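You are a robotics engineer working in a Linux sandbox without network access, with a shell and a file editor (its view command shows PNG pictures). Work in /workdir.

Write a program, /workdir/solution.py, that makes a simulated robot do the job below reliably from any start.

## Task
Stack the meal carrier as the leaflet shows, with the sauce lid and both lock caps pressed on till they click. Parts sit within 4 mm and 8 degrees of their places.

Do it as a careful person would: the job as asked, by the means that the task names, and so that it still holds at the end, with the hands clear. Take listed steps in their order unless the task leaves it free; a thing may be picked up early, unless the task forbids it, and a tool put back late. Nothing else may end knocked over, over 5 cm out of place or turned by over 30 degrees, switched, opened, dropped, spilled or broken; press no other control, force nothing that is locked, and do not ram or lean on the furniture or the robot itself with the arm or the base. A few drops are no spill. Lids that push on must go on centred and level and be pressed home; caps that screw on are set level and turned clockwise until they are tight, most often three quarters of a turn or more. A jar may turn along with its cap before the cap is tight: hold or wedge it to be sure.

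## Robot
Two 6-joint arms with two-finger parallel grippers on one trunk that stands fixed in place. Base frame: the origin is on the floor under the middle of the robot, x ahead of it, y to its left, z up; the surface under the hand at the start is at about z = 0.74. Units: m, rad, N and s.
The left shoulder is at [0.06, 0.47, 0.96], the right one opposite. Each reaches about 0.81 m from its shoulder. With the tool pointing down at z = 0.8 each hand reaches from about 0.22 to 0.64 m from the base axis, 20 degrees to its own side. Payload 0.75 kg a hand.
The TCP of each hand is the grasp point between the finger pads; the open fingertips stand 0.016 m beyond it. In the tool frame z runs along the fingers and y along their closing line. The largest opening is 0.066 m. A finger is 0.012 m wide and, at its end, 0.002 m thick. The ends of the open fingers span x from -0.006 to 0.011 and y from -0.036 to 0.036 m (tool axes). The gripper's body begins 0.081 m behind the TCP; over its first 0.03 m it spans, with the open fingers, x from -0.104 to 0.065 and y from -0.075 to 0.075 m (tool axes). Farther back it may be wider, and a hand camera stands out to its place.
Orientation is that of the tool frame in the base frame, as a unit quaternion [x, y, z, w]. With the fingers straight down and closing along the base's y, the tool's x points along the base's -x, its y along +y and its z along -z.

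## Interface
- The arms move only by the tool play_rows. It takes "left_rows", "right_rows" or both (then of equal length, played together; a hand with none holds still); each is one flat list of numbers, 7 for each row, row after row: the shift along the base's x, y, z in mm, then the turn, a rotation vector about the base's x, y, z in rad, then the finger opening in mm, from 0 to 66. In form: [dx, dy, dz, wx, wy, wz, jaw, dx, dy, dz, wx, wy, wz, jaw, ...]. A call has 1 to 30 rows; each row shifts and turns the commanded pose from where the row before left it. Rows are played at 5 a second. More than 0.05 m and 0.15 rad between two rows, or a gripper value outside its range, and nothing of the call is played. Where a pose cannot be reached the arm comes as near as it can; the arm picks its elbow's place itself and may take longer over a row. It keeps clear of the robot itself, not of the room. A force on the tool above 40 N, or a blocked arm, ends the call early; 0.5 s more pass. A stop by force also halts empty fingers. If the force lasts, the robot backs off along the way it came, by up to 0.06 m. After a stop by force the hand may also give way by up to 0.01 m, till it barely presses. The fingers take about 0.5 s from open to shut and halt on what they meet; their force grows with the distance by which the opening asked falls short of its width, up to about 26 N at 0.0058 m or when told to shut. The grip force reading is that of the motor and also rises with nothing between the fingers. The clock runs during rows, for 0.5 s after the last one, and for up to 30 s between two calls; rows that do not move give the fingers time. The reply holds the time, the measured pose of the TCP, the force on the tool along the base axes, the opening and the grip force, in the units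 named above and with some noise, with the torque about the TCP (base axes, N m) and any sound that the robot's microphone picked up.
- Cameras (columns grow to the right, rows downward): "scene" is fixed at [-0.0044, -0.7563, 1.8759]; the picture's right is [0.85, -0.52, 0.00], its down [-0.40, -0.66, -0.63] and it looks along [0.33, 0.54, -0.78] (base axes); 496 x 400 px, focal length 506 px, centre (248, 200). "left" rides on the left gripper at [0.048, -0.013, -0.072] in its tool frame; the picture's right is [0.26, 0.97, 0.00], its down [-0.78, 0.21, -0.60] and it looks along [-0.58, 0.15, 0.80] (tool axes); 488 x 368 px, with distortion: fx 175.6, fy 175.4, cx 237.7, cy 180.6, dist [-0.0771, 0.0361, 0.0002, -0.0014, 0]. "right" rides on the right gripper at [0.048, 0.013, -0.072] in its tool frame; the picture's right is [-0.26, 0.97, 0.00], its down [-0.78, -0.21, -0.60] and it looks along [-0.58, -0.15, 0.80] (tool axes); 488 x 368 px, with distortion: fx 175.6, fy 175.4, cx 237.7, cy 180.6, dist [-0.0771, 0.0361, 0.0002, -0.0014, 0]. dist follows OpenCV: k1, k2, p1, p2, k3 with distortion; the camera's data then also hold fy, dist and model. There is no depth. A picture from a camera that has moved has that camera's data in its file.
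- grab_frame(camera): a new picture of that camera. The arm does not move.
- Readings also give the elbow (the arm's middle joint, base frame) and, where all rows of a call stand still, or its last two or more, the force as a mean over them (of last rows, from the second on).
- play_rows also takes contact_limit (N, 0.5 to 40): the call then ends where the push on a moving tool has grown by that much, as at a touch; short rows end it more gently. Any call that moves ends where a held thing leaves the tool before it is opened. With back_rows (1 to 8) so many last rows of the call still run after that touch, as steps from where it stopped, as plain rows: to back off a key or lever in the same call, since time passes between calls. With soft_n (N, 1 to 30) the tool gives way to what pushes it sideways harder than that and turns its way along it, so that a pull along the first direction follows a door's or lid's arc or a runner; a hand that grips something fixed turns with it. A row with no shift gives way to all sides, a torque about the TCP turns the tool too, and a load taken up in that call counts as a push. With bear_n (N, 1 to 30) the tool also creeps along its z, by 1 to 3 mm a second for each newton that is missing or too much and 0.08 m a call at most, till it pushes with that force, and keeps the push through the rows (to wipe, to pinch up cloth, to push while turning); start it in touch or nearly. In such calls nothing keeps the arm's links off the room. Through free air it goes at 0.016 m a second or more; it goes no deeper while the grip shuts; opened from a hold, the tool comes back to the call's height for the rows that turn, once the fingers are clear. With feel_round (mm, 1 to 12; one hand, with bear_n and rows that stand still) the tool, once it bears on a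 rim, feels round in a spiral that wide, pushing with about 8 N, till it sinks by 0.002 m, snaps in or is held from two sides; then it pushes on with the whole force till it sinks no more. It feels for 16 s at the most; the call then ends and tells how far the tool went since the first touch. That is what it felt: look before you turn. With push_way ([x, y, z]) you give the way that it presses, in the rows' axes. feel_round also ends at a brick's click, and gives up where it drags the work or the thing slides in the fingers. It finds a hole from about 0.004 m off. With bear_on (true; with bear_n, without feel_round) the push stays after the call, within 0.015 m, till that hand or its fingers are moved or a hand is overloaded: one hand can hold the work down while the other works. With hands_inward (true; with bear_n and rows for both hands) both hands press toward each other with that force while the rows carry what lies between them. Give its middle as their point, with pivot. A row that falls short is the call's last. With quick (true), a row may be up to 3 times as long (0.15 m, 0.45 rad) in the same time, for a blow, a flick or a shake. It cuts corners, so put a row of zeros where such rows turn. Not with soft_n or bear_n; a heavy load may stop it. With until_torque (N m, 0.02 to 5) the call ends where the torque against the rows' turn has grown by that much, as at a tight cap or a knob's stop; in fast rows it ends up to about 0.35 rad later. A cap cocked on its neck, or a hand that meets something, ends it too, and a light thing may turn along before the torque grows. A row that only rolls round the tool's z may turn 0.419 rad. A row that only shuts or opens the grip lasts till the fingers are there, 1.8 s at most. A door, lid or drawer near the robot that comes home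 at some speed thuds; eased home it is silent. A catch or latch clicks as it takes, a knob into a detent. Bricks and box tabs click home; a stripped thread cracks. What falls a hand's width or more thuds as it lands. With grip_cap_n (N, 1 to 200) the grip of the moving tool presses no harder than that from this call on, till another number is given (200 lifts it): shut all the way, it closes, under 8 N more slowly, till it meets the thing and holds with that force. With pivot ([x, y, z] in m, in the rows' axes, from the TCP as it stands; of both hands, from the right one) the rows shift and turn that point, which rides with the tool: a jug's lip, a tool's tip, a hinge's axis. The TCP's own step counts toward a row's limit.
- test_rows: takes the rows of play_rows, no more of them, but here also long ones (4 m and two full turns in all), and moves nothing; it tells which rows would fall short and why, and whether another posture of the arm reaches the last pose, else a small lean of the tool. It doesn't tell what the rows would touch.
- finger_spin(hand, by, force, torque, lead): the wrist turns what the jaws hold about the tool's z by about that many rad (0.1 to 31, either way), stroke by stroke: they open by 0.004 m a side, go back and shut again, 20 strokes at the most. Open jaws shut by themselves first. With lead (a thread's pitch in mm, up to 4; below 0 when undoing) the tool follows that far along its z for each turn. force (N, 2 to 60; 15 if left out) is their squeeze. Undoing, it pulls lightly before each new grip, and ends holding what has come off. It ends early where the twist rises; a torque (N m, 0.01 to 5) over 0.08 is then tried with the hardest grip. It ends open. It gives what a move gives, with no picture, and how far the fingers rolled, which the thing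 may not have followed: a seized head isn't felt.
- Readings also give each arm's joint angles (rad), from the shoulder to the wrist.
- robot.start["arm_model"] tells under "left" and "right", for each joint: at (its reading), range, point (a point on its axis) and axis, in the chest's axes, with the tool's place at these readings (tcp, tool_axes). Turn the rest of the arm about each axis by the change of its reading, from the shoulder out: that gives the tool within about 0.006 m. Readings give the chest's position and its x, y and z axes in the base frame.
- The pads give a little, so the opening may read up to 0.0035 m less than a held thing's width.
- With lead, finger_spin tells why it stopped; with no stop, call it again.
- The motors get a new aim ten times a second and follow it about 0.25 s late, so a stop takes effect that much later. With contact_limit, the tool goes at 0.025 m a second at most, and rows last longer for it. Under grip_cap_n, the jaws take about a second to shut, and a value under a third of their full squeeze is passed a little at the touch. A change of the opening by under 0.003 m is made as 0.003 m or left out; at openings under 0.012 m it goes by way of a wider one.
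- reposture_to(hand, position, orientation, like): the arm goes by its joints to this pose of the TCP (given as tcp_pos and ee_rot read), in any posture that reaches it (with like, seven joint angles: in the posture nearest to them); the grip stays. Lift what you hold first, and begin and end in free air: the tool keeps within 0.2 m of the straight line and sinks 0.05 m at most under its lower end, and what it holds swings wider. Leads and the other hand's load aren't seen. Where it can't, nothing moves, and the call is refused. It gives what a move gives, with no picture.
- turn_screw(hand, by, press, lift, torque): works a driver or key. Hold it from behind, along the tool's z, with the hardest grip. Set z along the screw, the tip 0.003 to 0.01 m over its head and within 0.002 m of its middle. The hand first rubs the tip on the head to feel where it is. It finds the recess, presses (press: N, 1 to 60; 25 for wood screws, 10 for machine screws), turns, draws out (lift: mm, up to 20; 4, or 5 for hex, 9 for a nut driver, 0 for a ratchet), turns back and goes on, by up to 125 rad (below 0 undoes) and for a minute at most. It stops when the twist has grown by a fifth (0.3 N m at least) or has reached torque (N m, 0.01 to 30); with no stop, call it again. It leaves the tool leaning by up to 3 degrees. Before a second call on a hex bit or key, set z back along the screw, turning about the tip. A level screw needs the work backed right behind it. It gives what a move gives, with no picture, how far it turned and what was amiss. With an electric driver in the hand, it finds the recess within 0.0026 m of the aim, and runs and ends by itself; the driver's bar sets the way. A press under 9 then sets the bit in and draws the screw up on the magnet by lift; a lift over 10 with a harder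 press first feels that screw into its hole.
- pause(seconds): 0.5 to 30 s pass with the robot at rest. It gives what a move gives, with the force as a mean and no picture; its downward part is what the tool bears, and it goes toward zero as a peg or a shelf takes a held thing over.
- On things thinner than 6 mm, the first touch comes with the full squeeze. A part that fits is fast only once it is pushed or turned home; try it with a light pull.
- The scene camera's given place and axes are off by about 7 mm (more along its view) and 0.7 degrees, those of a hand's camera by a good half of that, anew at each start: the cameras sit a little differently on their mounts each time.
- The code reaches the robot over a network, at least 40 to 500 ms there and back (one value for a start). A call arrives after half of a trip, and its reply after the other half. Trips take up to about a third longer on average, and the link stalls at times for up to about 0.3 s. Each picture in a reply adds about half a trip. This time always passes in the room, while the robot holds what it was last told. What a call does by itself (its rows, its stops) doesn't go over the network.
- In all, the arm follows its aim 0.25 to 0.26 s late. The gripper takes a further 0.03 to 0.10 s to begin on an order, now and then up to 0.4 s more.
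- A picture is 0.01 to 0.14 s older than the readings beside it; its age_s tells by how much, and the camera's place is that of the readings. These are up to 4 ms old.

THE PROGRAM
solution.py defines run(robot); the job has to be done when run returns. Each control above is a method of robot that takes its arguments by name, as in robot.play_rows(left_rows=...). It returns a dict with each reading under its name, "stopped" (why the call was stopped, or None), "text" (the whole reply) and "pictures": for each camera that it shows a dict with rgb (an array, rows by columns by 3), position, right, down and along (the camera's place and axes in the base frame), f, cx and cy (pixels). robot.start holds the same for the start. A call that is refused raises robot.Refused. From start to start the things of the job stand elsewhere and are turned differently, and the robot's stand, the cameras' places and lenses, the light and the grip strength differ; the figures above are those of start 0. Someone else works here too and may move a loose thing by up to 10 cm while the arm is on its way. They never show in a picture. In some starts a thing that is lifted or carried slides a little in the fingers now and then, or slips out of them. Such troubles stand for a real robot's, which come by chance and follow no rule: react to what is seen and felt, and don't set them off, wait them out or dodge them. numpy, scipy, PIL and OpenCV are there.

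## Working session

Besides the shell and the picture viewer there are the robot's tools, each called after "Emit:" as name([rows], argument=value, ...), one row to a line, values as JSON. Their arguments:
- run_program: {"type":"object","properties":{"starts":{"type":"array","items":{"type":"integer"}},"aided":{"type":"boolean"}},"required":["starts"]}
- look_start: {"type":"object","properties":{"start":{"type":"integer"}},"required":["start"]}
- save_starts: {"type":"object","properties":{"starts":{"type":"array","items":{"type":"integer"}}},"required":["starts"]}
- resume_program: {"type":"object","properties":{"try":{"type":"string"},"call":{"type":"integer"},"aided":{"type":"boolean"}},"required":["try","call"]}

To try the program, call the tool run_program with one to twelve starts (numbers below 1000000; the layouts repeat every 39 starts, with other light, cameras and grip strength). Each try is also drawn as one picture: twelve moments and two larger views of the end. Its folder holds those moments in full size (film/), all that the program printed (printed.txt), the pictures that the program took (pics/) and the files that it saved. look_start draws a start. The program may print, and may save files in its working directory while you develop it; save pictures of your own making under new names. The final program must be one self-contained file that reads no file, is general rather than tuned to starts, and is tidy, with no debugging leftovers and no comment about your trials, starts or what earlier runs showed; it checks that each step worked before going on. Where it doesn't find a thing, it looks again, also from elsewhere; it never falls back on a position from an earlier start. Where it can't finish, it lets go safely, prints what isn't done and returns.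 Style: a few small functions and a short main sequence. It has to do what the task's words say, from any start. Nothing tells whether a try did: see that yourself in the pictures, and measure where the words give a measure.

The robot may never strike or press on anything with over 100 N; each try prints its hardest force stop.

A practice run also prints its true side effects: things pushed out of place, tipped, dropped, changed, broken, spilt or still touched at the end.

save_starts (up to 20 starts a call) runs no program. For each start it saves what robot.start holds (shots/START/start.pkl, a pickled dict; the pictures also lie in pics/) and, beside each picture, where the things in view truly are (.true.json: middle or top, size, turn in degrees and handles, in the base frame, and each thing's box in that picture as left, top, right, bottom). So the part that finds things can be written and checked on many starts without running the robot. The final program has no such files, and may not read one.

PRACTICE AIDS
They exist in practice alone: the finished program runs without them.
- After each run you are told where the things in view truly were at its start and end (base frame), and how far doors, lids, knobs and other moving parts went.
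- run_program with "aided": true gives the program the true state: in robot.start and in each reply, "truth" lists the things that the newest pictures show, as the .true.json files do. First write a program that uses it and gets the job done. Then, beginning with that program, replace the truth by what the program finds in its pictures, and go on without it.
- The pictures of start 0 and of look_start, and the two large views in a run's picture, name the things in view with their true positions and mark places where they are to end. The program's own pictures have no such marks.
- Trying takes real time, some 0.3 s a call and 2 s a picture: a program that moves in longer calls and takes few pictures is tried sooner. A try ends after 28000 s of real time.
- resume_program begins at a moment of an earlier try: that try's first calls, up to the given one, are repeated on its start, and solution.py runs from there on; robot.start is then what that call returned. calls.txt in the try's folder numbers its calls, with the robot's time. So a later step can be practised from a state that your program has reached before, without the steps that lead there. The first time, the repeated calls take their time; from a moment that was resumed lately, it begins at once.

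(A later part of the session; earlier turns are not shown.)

```bash
cd /workdir; cat src/8_task.py; cat dev/tail.py; cat dev/lg.sh
```

```text
# ---------------------------------------------------------------- the frame

ROD, ROD_TOP = 0.071, 0.938


def off_workplace(T):
    """How far frame poses lie from the workplace, as a share of what is allowed."""
    return size(T[..., :2, 3] - WORKPLACE) / 0.03


def drags(frame):
    """Courses on which the frame trails behind a rod to the workplace, or half way, and which rod leads (0 or 1)."""
    courses, rods = [], []
    for rod in (0, 1):
        start = frame.pose() @ about(2, rod * np.pi)
        grip = (start @ shift(x=ROD))[:3, 3]
        ways = np.array(corners(spread(0.22, 0.44, 0.011), spread(-0.12, 0.12, 0.011), [grip[2]])) - grip
        ways = ways[:, None] * np.linspace(0, 1, 13)[:, None]
        heading = np.arctan2(ways[:, -1:, 1], ways[:, -1:, 0])
        skew = 2 * np.arctan(np.tan((yaw_of(start) - heading) / 2) * np.exp(-size(ways) / 0.16))
        T = shift(*np.moveaxis(grip + ways, -1, 0)) @ about(2, heading + skew) @ shift(x=-ROD) @ about(2, rod * np.pi)
        T = T[(off_workplace(T[:, -1]) < 0.55) & (abs(skew[:, 0]) < 125 * DEG)]
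        courses += [T[:, ::2], T[:, :7]]
        rods += [rod] * 2 * len(T)
    return np.concatenate(courses), np.array(rods)


def blockers(world, frame, course):
    """The parts in the way of the frame on a course, and the ground that it needs."""
    foot = frame.shape.skin[frame.shape.skin[:, 2] < 0.001][::5]
    ground = carry(course, foot).reshape(-1, 3)
    tree = cKDTree(ground[:, :2])
    return [part for part in world.others(frame)
            if part.hold and tree.query(part.skin()[::5, :2], distance_upper_bound=0.02)[0].min() < 0.02], ground


def plan_drag(cell, frame):
    """The best plan to drag the frame and its course; (None, None) if its rods cannot be reached."""
    courses, rods = drags(frame)
    left = off_workplace(courses[:, -1])
    prices = 3 * (np.array([len(blockers(cell.world, frame, course)[0]) for course in courses]) + left + (left > 0.55))
    fitting = rods[:, None] == (frame.hold.grips[:, 0, 3] < 0)
    plan = choose(cell.arms, cell.world, frame, courses, np.where(fitting, prices[:, None], np.inf))
    return plan, courses[plan.course] if plan else None


def drag(cell, frame, plan, course):
    cell.pick(frame, plan)
    for T in course:
        plan.arm.line(shift(z=0.016) @ T @ plan.grip, 0.012, touching=True, rest=0)
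    plan.arm.line(course[-1] @ plan.grip, 0.008, touching=True)
    cell.release(plan.arm, course[-1], frame.doubt(0.1, 10, 10, 0.2))
    cell.find(frame)


def bring_frame(cell, frame):
    """Drag the frame to the workplace if it is not there and can be reached, first clearing its way."""
    leeway = 2 if any(part.parent is frame for part in cell.world.parts) else 1
    for _ in range(12):
        plan, course = plan_drag(cell, frame) if off_workplace(frame.pose()) > leeway else (None, None)
        if not plan:
            return
        parts, ground = blockers(cell.world, frame, course)
        if parts:
            attempt(cell, Cell.put_aside, parts[0], np.vstack([ground, WORK_AREA]))
        else:
            drag(cell, frame, plan, course)


# ---------------------------------------------------------------- stacking

Seat = namedtuple("Seat", "base local entry snaps")
SEATED = (0.2, 0.6, 0.8, 0.3)     # the play of a part in its seat: tilt, turn, sideways, height


def seat(base, height, entry, x=0, yaw=0, snaps=False):
    """A part's place on another, and from how far above it is lowered in; in mm and degrees."""
    return Seat(base, shift(x * MM, 0, height * MM) @ about(2, yaw * DEG), entry * MM, snaps)


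def hover(seat):
    """How far above its seat a part is clear of the rods."""
    return max(seat.entry + 0.015, ROD_TOP + 0.007 - (seat.base.pose() @ seat.local)[2, 3])


def astray(part, T, rise):
    """Whether the part is away from the pose T, or any point of it is off by more than `rise` in height."""
    error = inv(T) @ part.pose()
    yaw = np.sin(yaw_of(error)) * bool(part.shape.turns)
    heights = (carry(error, part.shape.skin) - part.shape.skin)[:, 2]
    return size(error[:2, 3]) > 0.004 or abs(error[2, 3]) > 0.0035 or abs(heights).max() > rise or abs(yaw) > 0.1


def inspect(cell, part, base, arms, touched=False):
    """Look at a held part and at the stack; both may have shifted, the more so if they have touched."""
    pads = inv(part.local) @ part.hold.pads
    part.loosen(SLIDE * (1.2 if touched else 0.5), pads)
    part.loosen(np.eye(6)[0] * part.hold.roll * touched, shift(*pads[:3, 3]))
    pile = [other for other in cell.world.others() if other.root() is base.root()]
    for other in pile:
        other.quality = 0
        if base.rides_on(other):
            other.loosen(other.doubt(0, 0.3, 0.3, 0) * (2 if touched else 1) * (0.5 if other.parent else 1))
    seen = max(cell.look(arm, part, base) or 0 for arm in arms)
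    if 0 < max(other.quality for other in pile) < 0.25:
        raise Trouble("the frame is not where it was", base.root())
    return seen


def post_watcher(cell, arm, part, tool, seat):
    """Bring the other hand's camera to where it sees the part go in, out of the working arm's way."""
    watcher, hand = cell.other(arm), loaded_hand(arm)
    postures = arm.joints(np.array([tool(height) for height in spread(hover(seat), 0, 0.04)] + [tool(0) @ BACK]))
    postures = np.vstack([postures, np.linspace(arm.q, postures[0], 6)])
    swept = arm_skin(arm, postures[np.isfinite(postures).all(1)], hand).reshape(-1, 3)
    points = carry(tool(seat.entry - 0.01) @ part.local, part.shape.edges[::4, :3])
    screens = [(hand_shape(round(arm.width / MM)), tool(seat.entry))]
    screens += [(other.shape, other.pose()) for other in cell.world.others(part) if other.pose()[2, 3] > 0.743]
    watcher.jaw = 66
    q = vantage(watcher, cell.room(watcher, swept), points, screens, [0.17, 0.2, 0.23, 0.27],
                [(tool(seat.entry) @ arm.camera.local)[:3, 3]])
    with contextlib.suppress(Trouble):
        cell.move(watcher, q)
    return watcher


def line_up(cell, arm, part, tool, seat):
    """Make sure that the stack is still there, hold the part over its seat, and post the other hand to watch."""
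    inspect(cell, part, seat.base, [post_watcher(cell, arm, part, tool, seat)])
    cell.move(arm, arm.joints(tool(hover(seat))))
    watcher = post_watcher(cell, arm, part, tool, seat)
    if inspect(cell, part, seat.base, [arm, watcher]) < SEEN:
        raise Trouble("it is not held as it should be")
    arm.line(tool(hover(seat)))
    return watcher


def insert(cell, arm, part, seat):
    """Lower the held part into its seat, watched from two sides, and press it home if it snaps."""
    def goal(height):
        return shift(z=height) @ seat.base.pose() @ seat.local

    def tool(height):
        return goal(height) @ dither @ inv(part.local)

    dither = np.eye(4)
    watcher = line_up(cell, arm, part, tool, seat)
    depth = seat.entry - 0.026 if seat.entry > 0.04 else 0
    for miss in range(5):
        dither = twist(DICE.uniform(-1, 1, 6) * part.doubt(0, 1.5, 1.2, 0) * (miss > 1))
        arm.line(tool(seat.entry), contact_limit=22)
        inspect(cell, part, seat.base, [arm, watcher])
        arm.home_in(tool(seat.entry), 0.0006)
        arm.heard = ""
        arm.line(tool(depth + 0.002), 0.005, touching=True, contact_limit=22)
        arm.press(tool(depth), 2)
        inspect(cell, part, seat.base, [arm, watcher], touched=True)
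        if "snap" not in arm.heard and astray(part, goal(depth), 0.011):
            continue
        dither = np.eye(4)
        if depth:
            arm.line(tool(0.003), 0.01, touching=True, contact_limit=22)
            arm.press(tool(0), 2)
        for force in (7, 10, 13, 16):
            if seat.snaps and "snap" not in arm.heard:
                arm.press(tool(0), force)
        part.snapped = "snap" in arm.heard
        if part.snapped or not seat.snaps:
            arm.press(tool(0), 0)
            cell.release(arm, goal(0), part.doubt(*SEATED), seat.base)
            return watcher
    raise Trouble("it does not go in")


def sits(part, seat):
    return part.snapped if seat.snaps else not astray(part, seat.base.pose() @ seat.local, 0.005)


def assume_seated(part, seat):
    part.reset(seat.base.pose() @ seat.local, part.doubt(*SEATED), seat.base)


def level(part):
    """Whether a part stands straight enough to go to its seat in one grip; a wall is straightened by the pads."""
    return tilt_of(part.pose()) < (25 if part.hold.width < 0.005 else 5) * DEG


def stack(cell, part, seat):
    """Take a part to its seat, by way of a handier place if need be, and check that it sits there."""
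    if sits(part, seat):
        return assume_seated(part, seat)
    attempt(cell, bring_frame, seat.base.root())
    turns = about(2, np.arange(0, 360, 180 if part.shape.turns else 15) * DEG)
    seats = seat.base.pose() @ seat.local @ turns
    courses = shift(z=np.array([hover(seat), seat.entry, 0])) @ seats[:, None]
    for moves_left in range(3, -1, -1):
        if not level(part):
            cell.find(part)
        plan = level(part) and choose(cell.arms, cell.world, part, courses)
        if plan:
            break
        if not moves_left:
            raise Trouble("no grip suits its place")
        cell.put_aside(part)
    cell.pick(part, plan)
    cell.lift(plan.arm)
    seat = seat._replace(local=seat.local @ turns[plan.course])
    watcher = insert(cell, plan.arm, part, seat)
    seen = max(cell.look(arm, part) or 0 for arm in (plan.arm, watcher))
    if not sits(part, seat) or seen < 0.25 and not seat.snaps:
        assume_seated(part, seat)
        raise Trouble("it does not seem to sit right")


def attempt(cell, action, part, *arguments):
    """Try an action on a part a few times; after each mishap free the hands and find the part again."""
    lost = None
    for _ in range(5):
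        try:
            if lost:
                cell.free_hands()
                cell.find(lost)
            return action(cell, part, *arguments)
        except Trouble as trouble:
            print(f"{part.name}: {trouble}")
            lost = trouble.lost or part
    raise Trouble(f"gave up on the {part.name}")


def all_round(height):
    return shift(z=height * MM) @ about(2, np.arange(0, 180, 15) * DEG)


def list_parts(world):
    """Enter the parts, those that are easiest to find first. Gives the leaflet's steps."""
    leaning = (0, *(sign * tilt for tilt in (15, 25, 33, 39, 43, 47) for sign in (-1, 1)))
    world.add("leaflet", leaflet_shape(), 0)
    pots = []
    for colour in ("blue", "yellow", "red"):
        bearings = np.array([20, 32] if colour == "blue" else [5, 18, 32])
        walls = about(2, np.r_[bearings, -bearings, 180 + bearings, 180 - bearings] * DEG) @ shift(0, 0.0563, 0.0395)
        pots.append(world.add(colour + " pot", pot_shape(colour), 60, hold(walls, (-25, -12, 0, 12, 25), 3, 26)))
    blue, yellow, red = pots
    lids = [world.add("lid", lid_shape(), 60, hold(all_round(11), leaning, 18, 44)) for _ in pots]
    rods = np.concatenate([shift(x) @ all_round(125) for x in (ROD, -ROD)])
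    frame = world.add("frame", frame_shape(), 62, hold(rods, (45, 60), 4, 44, depth=34))
    board = world.add("board", board_shape(), 0)
    divider = world.add("divider", divider_shape(), 5, hold(shift(np.array([-0.015, 0, 0.015]), 0, 0.0255), leaning[:7],
                                                             3, 26, leans=(0, -7, 7, -14, 14, -21, 21)))
    divider.reset(shift(0, 0.05, 0.009), divider.doubt(0.5, 0.5, 1, 0.2), board)
    handle = world.add("handle", handle_shape(), 15, hold(shift(z=[0.0352]), leaning, 17, 44, depth=9, roll=5))
    tub = world.add("sauce tub", puck_shape(20, 28, "yellow").circle(18, 28), 22, hold(all_round(19), leaning, 39, 62))
    sauce_lid = world.add("sauce lid", puck_shape(23.4, 9.4, "green"), 25, hold(all_round(7.5), leaning, 46, 66))
    caps = [world.add("lock cap", cap_shape(), 15, hold(all_round(13.5), leaning + (-55, 55, -65, 65, -78, 78, -90, 90, -110, 110, -145, 145), 19, 38)) for _ in range(2)]
    return [
        (blue, seat(frame, 5, 163)), (divider, seat(blue, 3, 57, yaw=90)), (lids[0], seat(blue, 41, 20)),
        (yellow, seat(frame, 62, 106)), (tub, seat(yellow, 3, 13)), (sauce_lid, seat(tub, 22.4, 10, snaps=True)),
        (lids[1], seat(yellow, 41, 20)), (red, seat(frame, 119, 49)), (lids[2], seat(red, 41, 20)),
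        (handle, seat(frame, 176, 29)),
        (caps[0], seat(frame, 185, 18, x=71, snaps=True)), (caps[1], seat(frame, 185, 18, x=-71, snaps=True))]


def run(robot):
    cell = Cell(robot)
    steps = list_parts(cell.world)
    try:
        cell.survey()
        while steps:
            attempt(cell, stack, *steps[0])
            steps.pop(0)
    except Trouble as trouble:
        print(f"Stopped: {trouble}. Not stacked: {', '.join(part.name for part, _ in steps)}.")
    cell.retire()


# ---- development logging (not part of the final file)
import pickle, time, traceback
_NAMES={'blue pot':'blue carrier pot','yellow pot':'yellow carrier pot','red pot':'red carrier pot','lid':'carrier lid','frame':'carrier frame','handle':'carrier handle','leaflet':'meal carrier leaflet','board':'drying board','divider':'pot divider'}
_LOG=[];_TXT=[];_S={'n':0,'clock':0,'truth':[],'cell':None}
def _say(*a): _TXT.append('%4d %6.1f '%(_S['n'],_S['clock'])+' '.join(str(x) for x in a))
def _f(v,k=1000,n=1): return '['+' '.join('%.*f'%(n,x*k) for x in np.ravel(v))+']'
class _Spy:
    def __init__(s,r): s.r=r;s.start=r.start;s.Refused=r.Refused
    def __getattr__(s,name):
        def call(**k):
            _S['n']+=1;d=getattr(s.r,name)(**k);_S['clock']=d.get('clock',_S['clock'])
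            e={a:b for a,b in d.items() if a!='pictures'}
            if d.get('pictures'):
                e['pictures']={c:{a:b for a,b in p.items() if a!='rgb'} for c,p in d['pictures'].items()};_S['truth']=d.get('truth') or []
            _LOG.append(('call',_S['n'],name,k,e))
            if d.get('stopped') or d.get('heard') or 'out of reach' in d.get('text',''): _say('   *',name,'stopped:',d.get('stopped'),'heard:',d.get('heard'),'OOR' if 'out of reach' in d.get('text','') else '')
            return d
        return call
def _snap(cell):
    B=cell.world.belief.bodies;ix=lambda b:B.index(b) if b is not None else None
    out=[]
    for b in B:
        d={k:(v.copy() if isinstance(v,np.ndarray) else v) for k,v in b.__dict__.items() if isinstance(v,(np.ndarray,float,int,bool,str))}
        for k in('parent','held'):
            if hasattr(b,k): d[k]=('ref',ix(getattr(b,k)))
        out.append(d)
    return cell.world.belief.cov.copy(),out
def _err(p):
    c=[t for t in _S['truth'] if t['name']==_NAMES.get(p.name,p.name)]
    if not c: return None
    X=p.pose();m=carry(X,(p.shape.skin.min(0)+p.shape.skin.max(0))[None]/2)[0]
    t=min(c,key=lambda t:size(m-t['centre']))
    return m-t['centre'],((yaw_of(X)/DEG-t['yaw']+90)%180-90 if p.shape.turns else 0),t
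def _tell(p):
    e=_err(p)
    if e is None: return '%s z%.0f t%.0f'%(p.name,p.pose()[2,3]*1000,tilt_of(p.pose())/DEG)
    return '%s err%s y%.1f t%.0f/%d true%s foot%.0f'%(p.name,_f(e[0]),e[1],tilt_of(p.pose())/DEG,e[2]['tilt'],_f(e[2]['centre'][:2],n=0),e[2]['foot_top_z'][0]*1000)
def _wrap(owner,name,before=None,after=None):
    f=owner[name] if isinstance(owner,dict) else getattr(owner,name)
    def g(*a,**k):
        if before: before(*a,**k)
        r=f(*a,**k)
        if after: after(r,*a,**k)
        return r
    owner.__setitem__(name,g) if isinstance(owner,dict) else setattr(owner,name,g)
_M={}
def _keep(r,w,view,parts,*a,**k): _M.clear();_M.update(r)
_wrap(World,'update',after=_keep)
def _look0(cell,arm,part,*a,**k): _LOG.append(('snap',_S['n']+1,arm.side,cell.world.belief.bodies.index(part),_snap(cell)));_S['was']=part.pose()
def _look1(r,cell,arm,part,*a,**k):
    m=_M.get(part);base=_S.get('base')
    _say('  look',arm.side[0],'q%.2f w%.0f'%(m.quality,m.weight) if m else 'unseen','moved',_f(part.pose()[:3,3]-_S['was'][:3,3]),_tell(part),
         *(['|','q%.2f'%_M[base].quality if _M.get(base) else 'unseen',_tell(base)] if base is not None and base is not part else []))
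_wrap(Cell,'look',_look0,_look1)
_wrap(Cell,'survey',after=lambda r,c:_say('survey',' | '.join('%s %s'%(p.name,_f(p.pose()[:3,3],n=0)) for p in c.world.others())))
_wrap(World,'search',after=lambda r,w,p,*a,**k:_say('  search',p.name,*['%.2f %s t%.0f'%(q,_f(T[:3,3],n=0),tilt_of(T)/DEG) for q,T,_ in r[:2]]))
_wrap(Cell,'pick',lambda c,p,plan:_say('pick',p.name,plan.arm.side,'tilt %.0f'%(tilt_of(-p.pose()@plan.reach)/DEG)),lambda r,c,p,plan:_say('  width %.1f'%(plan.arm.width*1000)))
_wrap(Cell,'find',lambda c,p,*a,**k:_say('find',p.name))
_wrap(Cell,'put_aside',lambda c,p,*a:(_S.update(base=None),_say('aside',p.name)))
_wrap(globals(),'stack',lambda c,p,s:(_S.update(base=s.base),_say('STACK',p.name)))
_wrap(Cell,'release',lambda c,arm,*a,**k:_say('  release'))
def _home(r,arm,T,*a,**k): _say('  home',_f(T[:3,3]-arm.pose()[:3,3]),_f(turn_of(T@inv(arm.pose())),1/DEG))
_wrap(Arm,'home_in',after=_home)
_wrap(Arm,'press',after=lambda r,arm,T,f,*a,**k:_say('  press',f,_f(T[:3,3]-arm.pose()[:3,3]),_f(turn_of(T@inv(arm.pose())),1/DEG)))
_wrap(Cell,'__init__',after=lambda r,c,*a:_S.update(cell=c))
_print=print
def print(*a): _say('!!',*a);_print(*a)
_run=run
def run(robot):
    t=time.process_time()
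    try: _run(_Spy(robot))
    except Exception: print(traceback.format_exc()[-700:])
    _say('end cpu %.0f'%(time.process_time()-t))
    open('log.txt','w').write('\n'.join(_TXT)+'\n');pickle.dump(_LOG,open('log.pkl','wb'))
#!/bin/sh
# lg.sh run from to
awk -v a=$2 -v b=$3 '$1>=a && $1<=b' /workdir/runs/$1/log.txt | sed -e 's/ | unseen.*//' -e 's/moved \[[^]]*\] //' -e 's/  */ /g' -e 's/play_rows stopped: //' | cut -c1-${4:-170}
```

```bash
cd /workdir; dev/lg.sh 028_start22 500 910 190; ls runs/028_start22; cat runs/028_start22/printed.txt
```

```text
 501 901.0 home [0.1 -0.2 1.9] [0.0 -0.1 0.0]
 503 905.4 press 2 [-1.4 -0.7 -4.9] [-0.5 0.2 -0.1]
 504 905.4 look r q0.45 w27 lock cap err[-8.1 -3.7 -6.0] y0.0 t0/13 true[271 -19] foot933
 505 905.4 look l q0.13 w25 lock cap err[-8.1 -3.8 -6.0] y0.0 t0/13 true[271 -19] foot933 | q0.49 frame err[-1.9 -4.9 -0.7] y-0.0 t0/0 true[330 7] foot740
 507 909.1 look r q0.49 w27 lock cap err[-8.0 -3.5 -6.4] y0.0 t0/13 true[271 -20] foot948
 508 909.1 look l q0.18 w25 lock cap err[-8.1 -3.6 -7.4] y0.0 t0/13 true[271 -20] foot948 | q0.48 frame err[-2.0 -5.0 -0.7] y0.0 t0/0 true[330 7] foot740
 511 913.8 home [-0.4 -0.2 -0.4] [-0.2 0.0 -0.1]
 513 917.8 press 2 [-0.4 -0.2 -4.2] [-0.3 0.1 -0.0]
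 514 917.8 look r q0.45 w27 lock cap err[-7.9 -3.3 -6.7] y0.0 t1/14 true[270 -20] foot933
 515 917.8 look l q0.09 w25 lock cap err[-7.9 -3.3 -6.7] y0.0 t1/14 true[270 -20] foot933 | q0.53 frame err[-2.1 -4.8 -0.7] y0.0 t0/0 true[330 7] foot740
 517 921.5 look r q0.50 w27 lock cap err[-8.5 -3.7 -6.9] y0.0 t1/13 true[270 -19] foot947
 518 921.5 look l q0.11 w25 lock cap err[-8.3 -3.8 -7.0] y0.0 t1/13 true[270 -19] foot947 | q0.52 frame err[-2.0 -5.0 -0.7] y0.1 t0/0 true[330 7] foot740
 520 925.0 home [-0.0 -0.3 -0.6] [0.3 0.2 -0.2]
 522 929.5 press 2 [0.9 0.0 -3.9] [-0.3 0.1 0.0]
 523 929.5 look r q0.43 w24 lock cap err[-8.4 -3.9 -6.8] y0.0 t0/13 true[270 -19] foot933
 524 929.5 look l q0.13 w25 lock cap err[-8.2 -4.1 -6.8] y0.0 t0/13 true[270 -19] foot933 | q0.53 frame err[-1.7 -5.0 -0.7] y0.1 t0/0 true[330 7] foot740
 526 933.2 look r q0.54 w24 lock cap err[-8.1 -3.4 -7.5] y0.0 t1/12 true[272 -21] foot944
 527 933.2 look l q0.09 w25 lock cap err[-8.0 -4.5 -7.5] y0.0 t1/12 true[272 -20] foot944 | q0.51 frame err[-1.7 -5.1 -0.7] y0.1 t0/0 true[330 7] foot740
 532 940.1 home [-0.2 0.7 0.2] [0.4 -0.4 0.3]
 534 943.9 press 2 [-0.4 -0.5 -3.6] [-0.4 0.2 0.0]
 535 943.9 look r q0.46 w27 lock cap err[-8.2 -3.6 -8.2] y0.0 t0/13 true[270 -19] foot933
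 536 943.9 look l q0.13 w25 lock cap err[-8.2 -3.7 -8.2] y0.0 t0/13 true[270 -19] foot933 | q0.52 frame err[-1.5 -5.0 -0.7] y0.0 t0/0 true[330 7] foot740
 537 947.3 press 7 [-0.6 -0.4 -3.2] [-0.1 1.0 -0.6]
 538 949.4 press 10 [-1.9 -0.1 -3.1] [-0.2 1.3 -0.2]
 539 951.5 press 13 [-6.6 4.5 6.8] [1.2 1.4 -0.3]
 540 953.7 press 16 [-6.8 4.7 7.1] [1.4 1.7 -0.2]
 542 957.0 look r q0.14 w23 lock cap err[-12.0 -3.6 -9.3] y0.0 t1/41 true[274 -19] foot947
 543 957.0 look l q0.21 w26 lock cap err[-12.1 -3.5 -9.3] y0.0 t1/41 true[274 -19] foot947 | q0.48 frame err[-1.7 -5.0 -0.7] y0.1 t0/0 true[330 7] foot740
 545 960.5 home [-0.3 -0.3 -0.2] [0.2 -0.1 0.1]
 547 964.4 press 2 [-1.3 1.8 0.2] [0.4 0.4 0.0]
 548 964.4 look r q0.43 w23 lock cap err[-7.4 -3.6 -8.8] y0.0 t21/41 true[275 -24] foot927
 549 964.4 look l q0.22 w19 lock cap err[-7.4 -3.6 -8.8] y0.0 t21/41 true[275 -24] foot927 | q0.46 frame err[-1.5 -4.8 -0.7] y0.1 t0/0 true[330 7] foot740
 550 967.9 press 7 [-8.7 4.7 0.3] [1.0 1.1 0.6]
 551 970.0 press 10 [-7.4 4.7 6.6] [0.3 -1.3 2.0]
 552 972.1 press 13 [-7.4 5.5 8.0] [0.4 -1.4 2.1]
 553 974.2 press 16 [-7.3 5.9 8.2] [0.2 -1.9 2.3]
 553 974.2 !! lock cap: it does not go in
 556 980.5 look r q0.44 w24 lock cap err[-4.7 -9.1 -7.6] y0.0 t2/51 true[327 -212] foot785
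 558 985.9 press 1 [1.0 0.5 0.5] [-0.1 -0.1 0.2]
 558 985.9 release
 561 989.3 look r q0.27 w30 lock cap err[3.8 1.0 1.5] y0.0 t0/89 true[321 -218] foot736
 561 989.3 find lock cap
 566 1003.6 search lock cap 0.43 [322 -216 750] t90 0.17 [373 -37 908] t44
 566 1003.6 find lock cap
 570 1012.9 search lock cap 0.37 [323 -216 750] t90 0.16 [372 -42 907] t45
 570 1012.9 STACK lock cap
 570 1012.9 find lock cap
 575 1032.5 search lock cap 0.31 [313 -234 750] t90 0.13 [384 -43 902] t0
 575 1032.5 aside lock cap
 575 1032.5 pick lock cap right tilt 31
 577 1041.3 look r q0.42 w36 lock cap err[-3.3 -6.1 0.3] y0.0 t86/89 true[321 -218] foot736
 579 1044.6 look r q0.40 w40 lock cap err[-3.4 -6.1 -0.5] y0.0 t86/89 true[321 -218] foot736
 581 1047.2 look r q0.40 w43 lock cap err[-3.5 -6.1 -1.1] y0.0 t86/89 true[321 -218] foot736
 582 1048.9 home [-0.7 0.3 -0.6] [0.6 -0.2 -0.1]
 583 1050.6 width 17.6
 585 1052.5 look r q0.48 w27 lock cap err[-2.8 -6.2 -1.6] y0.0 t86/89 true[319 -219] foot775
 587 1057.2 look r q0.45 w27 lock cap err[-5.6 -4.3 1.3] y0.0 t17/158 true[271 -212] foot778
 589 1062.6 press 1 [-1.8 -0.4 -0.4] [-0.2 0.4 -0.1]
 589 1062.6 release
 592 1066.0 look r q0.41 w39 lock cap err[-6.3 -3.2 4.6] y0.0 t16/180 true[278 -215] foot740
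 592 1066.0 find lock cap
 596 1073.1 search lock cap 0.54 [271 -221 740] t0
 596 1073.1 pick lock cap right tilt 15
 598 1081.9 look r q0.64 w44 lock cap err[-3.2 -7.3 0.5] y0.0 t0/180 true[278 -215] foot740
 600 1085.3 look r q0.68 w56 lock cap err[-2.9 -7.4 0.5] y0.0 t0/180 true[278 -215] foot740
 602 1087.9 look r q0.69 w59 lock cap err[-2.8 -7.8 0.6] y0.0 t0/180 true[278 -215] foot740
 603 1089.5 home [-0.3 1.1 -0.2] [0.2 -0.3 -0.5]
 604 1091.0 width 17.6
 606 1093.0 look r q0.83 w28 lock cap err[-2.8 -6.8 0.8] y0.0 t0/180 true[280 -215] foot782
 608 1097.4 look l unseen lock cap err[-3.3 -7.2 0.8] y0.0 t0/180 true[281 -214] foot783
 611 1102.5 look r q0.71 w28 lock cap err[-1.9 -2.6 1.3] y0.0 t1/180 true[266 -24] foot957
 612 1102.5 look l q0.25 w38 lock cap err[-1.8 -3.6 1.3] y0.0 t1/180 true[266 -23] foot957
 615 1106.7 look r q0.50 w28 lock cap err[-1.6 -3.5 0.8] y0.0 t0/180 true[263 -20] foot940
 616 1106.7 look l q0.35 w38 lock cap err[-2.3 -3.0 2.7] y0.0 t1/180 true[263 -21] foot940
 619 1111.5 home [0.2 -0.5 -1.5] [-0.5 0.1 -0.2]
 621 1115.6 press 2 [-0.8 -2.2 -14.0] [-1.8 0.8 -0.0]
 622 1115.6 look r q0.63 w28 lock cap err[-1.6 -4.1 1.6] y0.0 t1/179 true[265 -16] foot937
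 623 1115.6 look l q0.42 w37 lock cap err[-1.8 -4.1 1.7] y0.0 t1/179 true[265 -16] foot937
 625 1119.3 look r q0.52 w29 lock cap err[-1.5 -3.3 1.7] y0.0 t1/179 true[263 -21] foot939
 626 1119.3 look l q0.41 w38 lock cap err[-2.0 -3.5 2.0] y0.0 t1/179 true[263 -21] foot939
 628 1122.8 home [0.2 0.3 1.1] [0.2 0.1 0.1]
 630 1127.0 press 2 [-1.3 -2.8 -14.5] [-2.0 0.7 -0.2]
 631 1127.0 look r q0.59 w26 lock cap err[-2.2 -3.1 1.7] y0.0 t1/179 true[266 -16] foot937
 632 1127.0 look l q0.45 w36 lock cap err[-2.4 -4.2 2.0] y0.0 t1/179 true[266 -15] foot937
 634 1130.7 look r q0.60 w25 lock cap err[-2.2 -3.3 2.1] y0.0 t0/179 true[264 -18] foot939
 635 1130.7 look l q0.42 w36 lock cap err[-2.5 -3.5 2.4] y0.0 t0/179 true[264 -18] foot939
 636 1133.2 home [-0.5 0.1 0.1] [-0.2 0.1 0.0]
 638 1137.6 press 2 [-2.1 -2.6 -15.3] [-1.8 0.8 -0.3]
 639 1137.6 look r q0.56 w25 lock cap err[-2.0 -3.5 2.2] y0.0 t2/178 true[267 -16] foot937
 640 1137.6 look l q0.42 w36 lock cap err[-2.1 -3.6 2.3] y0.0 t1/178 true[267 -16] foot937
 642 1141.4 look r q0.57 w25 lock cap err[-2.3 -3.6 2.5] y0.0 t1/180 true[264 -19] foot941
 643 1141.4 look l q0.42 w36 lock cap err[-2.7 -3.8 2.7] y0.0 t1/180 true[264 -19] foot941
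 645 1145.0 home [-0.1 -0.1 1.5] [0.1 0.1 0.1]
 647 1148.7 press 2 [-1.0 -3.0 -15.1] [-1.7 0.9 -0.3]
 648 1148.7 look r q0.55 w25 lock cap err[-2.4 -3.8 2.2] y0.0 t2/178 true[266 -16] foot937
 649 1148.7 look l q0.43 w36 lock cap err[-2.8 -3.9 2.4] y0.0 t2/178 true[266 -16] foot937
 651 1152.0 look r q0.53 w25 lock cap err[-2.1 -4.0 2.9] y0.0 t0/179 true[263 -18] foot940
 652 1152.0 look l q0.43 w36 lock cap err[-2.3 -3.9 2.9] y0.0 t0/179 true[263 -18] foot940
 655 1156.8 home [-0.7 0.2 0.4] [-0.2 0.1 -0.1]
 657 1160.8 press 2 [-1.4 -2.7 -15.0] [-1.6 0.9 0.1]
 658 1160.8 look r q0.54 w25 lock cap err[-1.5 -3.3 2.0] y0.0 t2/178 true[265 -15] foot937
 659 1160.8 look l q0.43 w36 lock cap err[-2.0 -3.5 2.3] y0.0 t2/178 true[265 -15] foot937
 659 1160.8 !! lock cap: it does not go in
 662 1167.6 look r q0.71 w25 lock cap err[-3.4 -7.0 2.2] y0.0 t0/179 true[328 -208] foot777
 664 1172.7 press 1 [-1.4 -1.5 -1.9] [-0.6 0.2 0.3]
 664 1172.7 release
 667 1176.2 look r q0.63 w45 lock cap err[-3.3 -8.3 0.5] y0.0 t0/180 true[329 -208] foot740
 667 1176.2 find lock cap
 672 1188.8 search lock cap 0.50 [324 -212 740] t0 0.19 [289 -18 923] t180
 672 1188.8 STACK lock cap
 672 1188.8 pick lock cap right tilt 15
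 674 1195.3 look r q0.60 w46 lock cap err[-5.9 -4.7 0.5] y0.0 t0/180 true[329 -208] foot740
 676 1198.6 look r q0.62 w55 lock cap err[-6.2 -4.7 0.5] y0.0 t0/180 true[329 -208] foot740
 678 1201.2 look r q0.61 w59 lock cap err[-6.2 -4.9 0.5] y0.0 t0/180 true[329 -208] foot740
 678 1201.2 home [-0.3 -0.1 -0.6] [0.1 -0.1 -0.1]
 679 1203.3 width 18.5
 681 1205.2 look r q0.72 w30 lock cap err[-6.4 -5.1 0.7] y0.0 t1/179 true[331 -207] foot781
 683 1209.5 look l unseen lock cap err[-5.9 -5.7 0.9] y0.0 t1/179 true[331 -206] foot782 | q0.62 frame err[-1.5 -3.9 -0.7] y-0.2 t0/0 true[330 7] foot740
 686 1215.7 look r q0.61 w30 lock cap err[-1.6 -2.7 0.7] y0.0 t1/179 true[261 -21] foot954 | q0.49 frame err[-1.5 -3.9 -0.7] y-0.2 t0/0 true[330 7] foot740
 687 1215.7 look l q0.29 w39 lock cap err[-1.5 -2.7 0.8] y0.0 t1/179 true[261 -21] foot954 | q0.63 frame err[-1.4 -4.0 -0.7] y-0.2 t0/0 true[330 7] foot740
 690 1220.3 look r q0.50 w30 lock cap err[-1.3 -2.5 1.2] y0.0 t0/180 true[264 -20] foot943 | q0.51 frame err[-1.3 -3.8 -0.7] y-0.2 t0/0 true[330 7] foot740
 691 1220.3 look l q0.36 w38 lock cap err[-1.9 -3.0 2.2] y0.0 t1/180 true[264 -20] foot943 | q0.63 frame err[-1.3 -3.9 -0.7] y-0.2 t0/0 true[330 7] foot740
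 698 1229.4 home [-0.8 -0.4 0.8] [0.2 0.3 0.2]
 700 1233.4 press 2 [-3.3 -3.4 -12.6] [-1.7 0.7 0.0]
 701 1233.4 look r q0.56 w30 lock cap err[-1.5 -3.7 2.0] y0.0 t1/173 true[267 -15] foot935 | q0.48 frame err[-1.4 -3.9 -0.7] y-0.1 t0/0 true[330 7] foot740
 702 1233.4 look l q0.29 w39 lock cap err[-1.5 -3.8 1.9] y0.0 t1/173 true[267 -15] foot935 | q0.69 frame err[-1.5 -4.1 -0.7] y-0.1 t0/0 true[330 7] foot740
 704 1237.0 look r q0.57 w30 lock cap err[-2.3 -3.8 2.2] y0.0 t1/173 true[264 -19] foot939 | q0.50 frame err[-1.4 -4.0 -0.7] y-0.1 t0/0 true[330 7] foot740
 705 1237.0 look l q0.30 w38 lock cap err[-2.4 -3.7 1.2] y0.0 t1/173 true[264 -19] foot939 | q0.63 frame err[-1.5 -3.8 -0.7] y-0.1 t0/0 true[330 7] foot740
 707 1240.4 home [0.4 0.1 -0.1] [0.4 -0.2 -0.1]
 709 1244.8 press 2 [-2.8 -3.5 -13.1] [-1.5 0.9 0.1]
 710 1244.8 look r q0.60 w30 lock cap err[-2.1 -3.7 2.2] y0.0 t3/173 true[267 -15] foot935 | q0.46 frame err[-1.6 -3.8 -0.7] y-0.2 t0/0 true[330 7] foot740
 711 1244.8 look l q0.30 w36 lock cap err[-1.8 -3.9 2.2] y0.0 t3/173 true[267 -15] foot935 | q0.67 frame err[-1.2 -4.0 -0.7] y-0.1 t0/0 true[330 7] foot740
 713 1248.1 look r q0.58 w30 lock cap err[-2.2 -4.1 2.4] y0.0 t0/170 true[265 -18] foot938 | q0.45 frame err[-1.2 -4.0 -0.7] y-0.1 t0/0 true[330 7] foot740
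 714 1248.1 look l q0.20 w37 lock cap err[-2.2 -4.2 2.4] y0.0 t0/170 true[265 -18] foot938 | q0.64 frame err[-1.2 -4.0 -0.7] y-0.1 t0/0 true[330 7] foot740
 714 1248.1 home [-0.5 0.1 1.0] [0.1 0.2 0.4]
 716 1253.5 press 2 [-2.8 -3.0 -13.8] [-1.9 0.8 0.1]
 717 1253.5 look r q0.65 w30 lock cap err[-1.5 -3.7 2.1] y0.0 t2/171 true[267 -15] foot935 | q0.44 frame err[-1.3 -3.9 -0.7] y-0.2 t0/0 true[330 7] foot740
 718 1253.5 look l q0.28 w36 lock cap err[-1.6 -3.7 2.1] y0.0 t2/171 true[267 -15] foot935 | q0.66 frame err[-1.6 -4.0 -0.7] y-0.1 t0/0 true[330 7] foot740
 720 1256.8 look r q0.61 w30 lock cap err[-1.7 -3.2 2.0] y0.0 t0/169 true[265 -19] foot937 | q0.47 frame err[-1.5 -4.0 -0.7] y-0.1 t0/0 true[330 7] foot740
 721 1256.8 look l q0.26 w36 lock cap err[-1.8 -3.2 2.0] y0.0 t0/169 true[265 -19] foot937 | q0.67 frame err[-1.7 -4.0 -0.7] y-0.1 t0/0 true[330 7] foot740
 721 1256.8 home [-0.1 -0.1 1.4] [0.0 -0.1 -0.1]
 723 1262.0 press 2 [-2.5 -2.7 -13.5] [-1.7 1.0 0.0]
 724 1262.0 look r q0.60 w30 lock cap err[-2.3 -3.5 1.9] y0.0 t2/170 true[268 -16] foot935 | q0.46 frame err[-1.7 -3.8 -0.7] y-0.2 t0/0 true[330 7] foot740
 725 1262.0 look l q0.28 w36 lock cap err[-2.3 -3.6 1.9] y0.0 t2/170 true[268 -16] foot935 | q0.68 frame err[-1.8 -4.0 -0.7] y-0.2 t0/0 true[330 7] foot740
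 727 1265.3 look r q0.62 w30 lock cap err[-2.4 -3.8 2.5] y0.0 t0/169 true[263 -17] foot938 | q0.50 frame err[-1.8 -4.0 -0.7] y-0.1 t0/0 true[330 7] foot740
 728 1265.3 look l q0.27 w36 lock cap err[-2.4 -3.7 1.5] y0.0 t0/169 true[263 -17] foot938 | q0.64 frame err[-1.8 -3.9 -0.7] y-0.1 t0/0 true[330 7] foot740
 732 1271.2 home [0.1 0.3 0.7] [0.5 0.1 -0.0]
 734 1275.1 press 2 [-3.7 -2.4 -13.5] [-2.1 0.6 0.4]
 735 1275.1 look r q0.65 w30 lock cap err[-2.2 -3.6 2.0] y0.0 t1/169 true[268 -16] foot935 | q0.45 frame err[-1.8 -3.7 -0.7] y-0.1 t0/0 true[330 7] foot740
 736 1275.1 look l q0.30 w36 lock cap err[-2.1 -3.6 2.0] y0.0 t1/169 true[268 -16] foot935 | q0.67 frame err[-1.7 -3.8 -0.7] y-0.1 t0/0 true[330 7] foot740
 736 1275.1 !! lock cap: it does not go in
 739 1282.9 look r q0.69 w30 lock cap err[-5.9 -5.5 2.0] y0.0 t1/169 true[329 -213] foot773
 741 1287.9 press 1 [-2.1 -0.6 -2.5] [-0.2 0.4 -0.0]
 741 1287.9 release
 744 1291.3 look r q0.58 w47 lock cap err[-6.3 -5.3 0.5] y0.0 t0/180 true[335 -212] foot740
 744 1291.3 find lock cap
 749 1300.4 search lock cap 0.51 [329 -217 740] t0 0.28 [347 -57 915] t19
 749 1300.4 STACK lock cap
 749 1300.4 pick lock cap right tilt 15
 751 1308.0 look r q0.59 w46 lock cap err[-5.6 -5.4 0.5] y0.0 t0/180 true[335 -212] foot740
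 753 1311.0 look r q0.62 w55 lock cap err[-5.6 -5.3 0.5] y0.0 t0/180 true[335 -212] foot740
 755 1313.8 look r q0.59 w59 lock cap err[-5.8 -5.4 0.6] y0.0 t0/180 true[335 -212] foot740
 755 1313.8 home [0.7 0.3 -1.3] [-0.0 -0.3 0.0]
 756 1315.8 width 17.6
 758 1317.7 look r q0.71 w29 lock cap err[-6.6 -5.7 0.7] y0.0 t0/180 true[337 -211] foot780
 760 1322.0 look l unseen lock cap err[-6.9 -5.3 0.4] y0.0 t1/180 true[338 -211] foot781 | q0.60 frame err[-1.9 -4.0 -0.7] y-0.0 t0/0 true[330 7] foot740
 763 1328.4 look r q0.57 w29 lock cap err[-1.5 -3.3 1.3] y0.0 t1/179 true[263 -21] foot957 | q0.45 frame err[-2.0 -4.0 -0.7] y-0.1 t0/0 true[330 7] foot740
 764 1328.4 look l q0.29 w39 lock cap err[-1.5 -3.2 1.3] y0.0 t1/179 true[263 -21] foot957 | q0.65 frame err[-1.9 -3.9 -0.7] y-0.0 t0/0 true[330 7] foot740
 767 1333.1 look r q0.56 w31 lock cap err[-2.1 -2.9 0.7] y0.0 t0/180 true[264 -20] foot940 | q0.45 frame err[-1.9 -3.8 -0.7] y-0.1 t0/0 true[330 7] foot740
 768 1333.1 look l q0.33 w39 lock cap err[-2.8 -3.4 1.7] y0.0 t0/180 true[264 -20] foot940 | q0.65 frame err[-1.9 -3.8 -0.7] y-0.1 t0/0 true[330 7] foot740
 771 1337.9 home [0.6 0.1 1.0] [-0.7 0.3 -0.2]
 773 1341.7 press 2 [-1.7 -3.0 -14.0] [-1.7 0.8 -0.1]
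 774 1341.7 look r q0.62 w30 lock cap err[-2.3 -3.7 1.4] y0.0 t1/179 true[266 -15] foot937 | q0.45 frame err[-1.9 -4.0 -0.7] y-0.1 t0/0 true[330 7] foot740
 775 1341.7 look l q0.42 w38 lock cap err[-2.8 -3.8 1.9] y0.0 t1/179 true[266 -15] foot937 | q0.69 frame err[-2.0 -3.9 -0.7] y-0.0 t0/0 true[330 7] foot740
 777 1345.4 look r q0.53 w30 lock cap err[-2.6 -3.5 1.9] y0.0 t0/180 true[265 -19] foot941 | q0.43 frame err[-2.0 -3.8 -0.7] y-0.1 t0/0 true[330 7] foot740
 778 1345.4 look l q0.40 w37 lock cap err[-2.7 -3.5 1.9] y0.0 t0/180 true[265 -19] foot941 | q0.67 frame err[-2.1 -3.8 -0.7] y-0.0 t0/0 true[330 7] foot740
 779 1347.9 home [-0.3 0.1 -0.9] [0.0 0.2 -0.1]
 781 1352.2 press 2 [-2.1 -4.2 -14.2] [-1.8 0.6 0.0]
 782 1352.2 look r q0.59 w27 lock cap err[-1.8 -3.6 1.5] y0.0 t1/179 true[266 -14] foot937 | q0.49 frame err[-1.9 -3.8 -0.7] y-0.1 t0/0 true[330 7] foot740
 783 1352.2 look l q0.39 w38 lock cap err[-2.2 -3.8 1.9] y0.0 t1/179 true[266 -14] foot937 | q0.67 frame err[-1.8 -3.9 -0.7] y-0.0 t0/0 true[330 7] foot740
 785 1355.9 look r q0.64 w26 lock cap err[-2.2 -3.8 2.1] y0.0 t0/179 true[265 -20] foot943 | q0.47 frame err[-1.9 -3.9 -0.7] y-0.1 t0/0 true[330 7] foot740
 786 1355.9 look l q0.39 w36 lock cap err[-2.4 -3.8 2.1] y0.0 t0/179 true[265 -20] foot943 | q0.62 frame err[-1.9 -3.8 -0.7] y-0.1 t0/0 true[330 7] foot740
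 788 1359.2 home [-0.1 0.5 2.2] [0.3 -0.1 0.1]
 790 1362.9 press 2 [-1.3 -5.2 -14.8] [-1.9 1.0 -0.0]
 791 1362.9 look r q0.56 w26 lock cap err[-2.5 -3.3 1.9] y0.0 t1/179 true[266 -14] foot937 | q0.45 frame err[-1.8 -3.7 -0.7] y-0.1 t0/0 true[330 7] foot740
 792 1362.9 look l q0.43 w38 lock cap err[-3.0 -3.5 2.2] y0.0 t1/179 true[266 -14] foot937 | q0.66 frame err[-1.9 -3.7 -0.7] y-0.1 t0/0 true[330 7] foot740
 794 1366.8 look r q0.54 w27 lock cap err[-3.0 -3.1 2.5] y0.0 t0/179 true[264 -15] foot942 | q0.47 frame err[-2.0 -3.8 -0.7] y-0.1 t0/0 true[330 7] foot740
 795 1366.8 look l q0.46 w38 lock cap err[-3.2 -3.1 1.6] y0.0 t1/179 true[264 -15] foot942 | q0.64 frame err[-2.1 -3.6 -0.7] y-0.0 t0/0 true[330 7] foot740
 797 1370.4 home [-0.1 -0.3 0.0] [0.1 -0.2 0.2]
 799 1374.2 press 2 [-1.6 -3.5 -14.9] [-1.9 0.7 -0.2]
 800 1374.2 look r q0.65 w28 lock cap err[-2.6 -3.7 1.8] y0.0 t1/179 true[266 -13] foot937 | q0.51 frame err[-2.1 -3.6 -0.7] y-0.1 t0/0 true[330 7] foot740
 801 1374.2 look l q0.45 w38 lock cap err[-3.0 -3.8 2.1] y0.0 t1/179 true[266 -13] foot937 | q0.67 frame err[-2.1 -3.6 -0.7] y-0.0 t0/0 true[330 7] foot740
 803 1377.9 look r q0.61 w28 lock cap err[-2.8 -2.7 2.6] y0.0 t0/178 true[264 -22] foot937 | q0.48 frame err[-2.0 -3.5 -0.7] y-0.1 t0/0 true[330 7] foot740
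 804 1377.9 look l q0.44 w37 lock cap err[-3.0 -3.0 2.8] y0.0 t0/178 true[264 -22] foot937 | q0.66 frame err[-2.1 -3.8 -0.7] y-0.1 t0/0 true[330 7] foot740
 808 1383.7 home [0.3 -0.3 0.4] [0.2 0.2 0.1]
 810 1387.6 press 2 [-1.8 -3.7 -14.8] [-1.9 0.9 -0.2]
 811 1387.6 look r q0.61 w28 lock cap err[-2.6 -4.0 2.0] y0.0 t2/179 true[267 -15] foot937 | q0.44 frame err[-2.0 -3.8 -0.7] y-0.2 t0/0 true[330 7] foot740
 812 1387.6 look l q0.42 w37 lock cap err[-2.8 -4.1 2.1] y0.0 t1/179 true[267 -15] foot937 | q0.68 frame err[-2.0 -3.9 -0.7] y-0.2 t0/0 true[330 7] foot740
 812 1387.6 !! lock cap: it does not go in
 815 1394.3 look r q0.71 w28 lock cap err[-3.8 -7.5 2.3] y0.0 t0/179 true[332 -212] foot776
 817 1399.4 press 1 [-2.6 -3.0 -2.0] [-0.5 0.7 -0.1]
 817 1399.4 release
 820 1402.9 look r q0.67 w46 lock cap err[-3.2 -8.7 0.5] y0.0 t0/180 true[331 -206] foot740
 820 1402.9 find lock cap
 826 1417.8 search lock cap 0.50 [326 -213 740] t0 0.20 [290 -42 750] t90
 826 1417.8 STACK lock cap
 826 1417.8 pick lock cap right tilt 15
 828 1423.8 look r q0.56 w47 lock cap err[-5.8 -5.9 0.6] y0.0 t0/180 true[331 -206] foot740
 830 1427.2 look r q0.63 w56 lock cap err[-5.9 -5.7 0.5] y0.0 t0/180 true[331 -206] foot740
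 832 1429.8 look r q0.61 w59 lock cap err[-6.0 -5.8 0.6] y0.0 t0/180 true[331 -206] foot740
 834 1432.5 home [-0.4 -0.8 0.0] [-0.1 -0.1 0.2]
 835 1434.0 width 18.8
 837 1435.9 look r q0.67 w33 lock cap err[-6.5 -5.4 -0.1] y0.0 t1/178 true[334 -204] foot782
 839 1440.2 look l unseen lock cap err[-6.3 -5.1 0.2] y0.0 t1/178 true[335 -204] foot783 | q0.59 frame err[-2.3 -3.8 -0.7] y-0.1 t0/0 true[330 7] foot740
 842 1446.5 look r q0.56 w32 lock cap err[-1.7 -2.8 0.7] y0.0 t2/179 true[259 -23] foot956 | q0.50 frame err[-2.3 -3.8 -0.7] y-0.1 t0/0 true[330 7] foot740
 843 1446.5 look l q0.27 w39 lock cap err[-1.7 -2.8 0.7] y0.0 t2/179 true[259 -23] foot956 | q0.66 frame err[-2.2 -3.8 -0.7] y-0.1 t0/0 true[330 7] foot740
 846 1450.9 look r q0.47 w33 lock cap err[-1.4 -2.9 1.0] y0.0 t0/179 true[262 -20] foot939 | q0.50 frame err[-2.2 -3.7 -0.7] y-0.1 t0/0 true[330 7] foot740
 847 1450.9 look l q0.35 w38 lock cap err[-2.3 -3.5 2.2] y0.0 t1/179 true[262 -20] foot938 | q0.68 frame err[-2.1 -3.8 -0.7] y-0.1 t0/0 true[330 7] foot740
 851 1456.8 home [-0.7 0.4 -0.4] [0.1 -0.2 -0.0]
 853 1460.8 press 2 [-3.9 -4.3 -12.7] [-1.5 0.6 0.3]
 854 1460.8 look r q0.56 w33 lock cap err[-2.6 -3.8 1.9] y0.0 t2/170 true[268 -14] foot934 | q0.45 frame err[-2.1 -3.7 -0.7] y-0.2 t0/0 true[330 7] foot740
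 855 1460.8 look l q0.29 w36 lock cap err[-2.6 -3.8 1.9] y0.0 t2/170 true[268 -14] foot934 | q0.68 frame err[-2.0 -3.8 -0.7] y-0.1 t0/0 true[330 7] foot740
 857 1464.4 look r q0.50 w31 lock cap err[-3.2 -3.8 1.9] y0.0 t0/169 true[265 -18] foot941 | q0.48 frame err[-2.1 -3.8 -0.7] y-0.1 t0/0 true[330 7] foot740
 858 1464.4 look l q0.21 w36 lock cap err[-3.3 -3.8 -0.1] y0.0 t0/169 true[265 -18] foot943 | q0.65 frame err[-2.2 -3.8 -0.7] y-0.1 t0/0 true[330 7] foot740
 861 1469.0 home [-0.5 -0.0 -0.3] [0.7 -0.3 0.2]
 863 1472.9 press 2 [-5.4 -3.9 -12.1] [-1.7 1.0 0.2]
 864 1472.9 look r q0.51 w25 lock cap err[-2.0 -4.1 0.6] y0.0 t1/162 true[269 -14] foot932 | q0.43 frame err[-2.3 -3.8 -0.7] y-0.1 t0/0 true[330 7] foot740
 865 1472.9 look l q0.36 w37 lock cap err[-2.0 -4.4 0.9] y0.0 t2/162 true[269 -14] foot932 | q0.68 frame err[-2.3 -3.8 -0.7] y-0.1 t0/0 true[330 7] foot740
 867 1476.2 look r q0.41 w28 lock cap err[-2.4 -4.1 0.9] y0.0 t0/160 true[264 -15] foot938 | q0.50 frame err[-2.3 -3.9 -0.7] y-0.0 t0/0 true[330 7] foot740
 868 1476.2 look l q0.32 w37 lock cap err[-2.5 -4.1 0.9] y0.0 t1/160 true[264 -15] foot938 | q0.68 frame err[-2.4 -3.9 -0.7] y-0.0 t0/0 true[330 7] foot740
 870 1480.0 home [0.2 0.2 -0.6] [1.1 -0.5 0.1]
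 872 1483.9 press 2 [-3.8 -3.7 -12.9] [-1.8 1.1 0.0]
 873 1483.9 look r q0.45 w29 lock cap err[-1.8 -4.1 1.1] y0.0 t1/162 true[267 -14] foot933 | q0.48 frame err[-2.4 -3.7 -0.7] y-0.0 t0/0 true[330 7] foot740
 874 1483.9 look l q0.31 w37 lock cap err[-2.6 -3.2 1.1] y0.0 t1/162 true[268 -15] foot933 | q0.69 frame err[-2.3 -3.9 -0.7] y-0.0 t0/0 true[330 7] foot740
 876 1487.7 look r q0.47 w29 lock cap err[-2.2 -3.3 0.7] y0.0 t1/162 true[265 -17] foot941 | q0.43 frame err[-1.3 -3.9 -0.7] y0.0 t0/0 true[329 7] foot740
 877 1487.7 look l q0.32 w37 lock cap err[-2.3 -3.3 0.7] y0.0 t1/162 true[265 -17] foot941 | q0.65 frame err[-1.4 -3.8 -0.7] y0.0 t0/0 true[329 7] foot740
 879 1491.1 home [0.0 0.2 0.3] [0.2 0.0 -0.1]
 881 1495.4 press 2 [-3.7 -4.1 -12.8] [-1.7 0.8 0.2]
 882 1495.4 look r q0.45 w29 lock cap err[-2.3 -3.6 0.7] y0.0 t1/162 true[268 -13] foot933 | q0.52 frame err[-1.5 -3.7 -0.7] y0.1 t0/0 true[329 7] foot740
 883 1495.4 look l q0.32 w37 lock cap err[-2.4 -3.6 0.7] y0.0 t1/162 true[268 -13] foot933 | q0.70 frame err[-1.6 -3.7 -0.7] y0.1 t0/0 true[329 7] foot740
 885 1499.1 look r q0.47 w29 lock cap err[-1.8 -3.5 -0.1] y0.0 t0/162 true[263 -17] foot943 | q0.41 frame err[-1.8 -3.8 -0.7] y0.2 t0/0 true[329 7] foot740
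 886 1499.1 look l q0.44 w36 lock cap err[-2.5 -4.0 1.0] y0.0 t2/162 true[263 -17] foot944 | q0.63 frame err[-1.8 -3.7 -0.7] y0.2 t0/0 true[329 7] foot740
 889 1503.7 home [-0.2 -0.2 0.8] [-0.5 0.3 -0.2]
 891 1507.7 press 2 [-4.4 -3.9 -14.5] [-1.7 1.0 0.1]
 892 1507.7 look r q0.43 w29 lock cap err[-1.8 -3.3 1.6] y0.0 t2/162 true[267 -15] foot933 | q0.50 frame err[-1.6 -3.4 -0.7] y0.2 t0/0 true[329 7] foot740
 893 1507.7 look l q0.28 w35 lock cap err[-2.6 -3.5 1.6] y0.0 t2/162 true[268 -15] foot933 | q0.67 frame err[-1.4 -3.8 -0.7] y0.2 t0/0 true[329 7] foot740
 893 1507.7 !! lock cap: it does not go in
 893 1507.7 !! Stopped: gave up on the lock cap. Not stacked: lock cap.
 896 1514.5 look r q0.48 w29 lock cap err[-3.6 -7.9 1.2] y0.0 t1/160 true[331 -210] foot774
 898 1519.6 press 1 [0.3 -0.9 -2.3] [-0.2 0.3 0.1]
 898 1519.6 release
 901 1523.1 look r q0.65 w48 lock cap err[-2.8 -8.3 0.5] y0.0 t0/180 true[324 -203] foot740
 903 1530.3 end cpu 244
calls.txt
film
film.png
log.pkl
log.txt
pics
printed.txt
solution.py
lid: it is not where it was
lock cap: it does not go in
lock cap: it does not go in
lock cap: it does not go in
lock cap: it does not go in
lock cap: it does not go in
Stopped: gave up on the lock cap. Not stacked: lock cap.
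```

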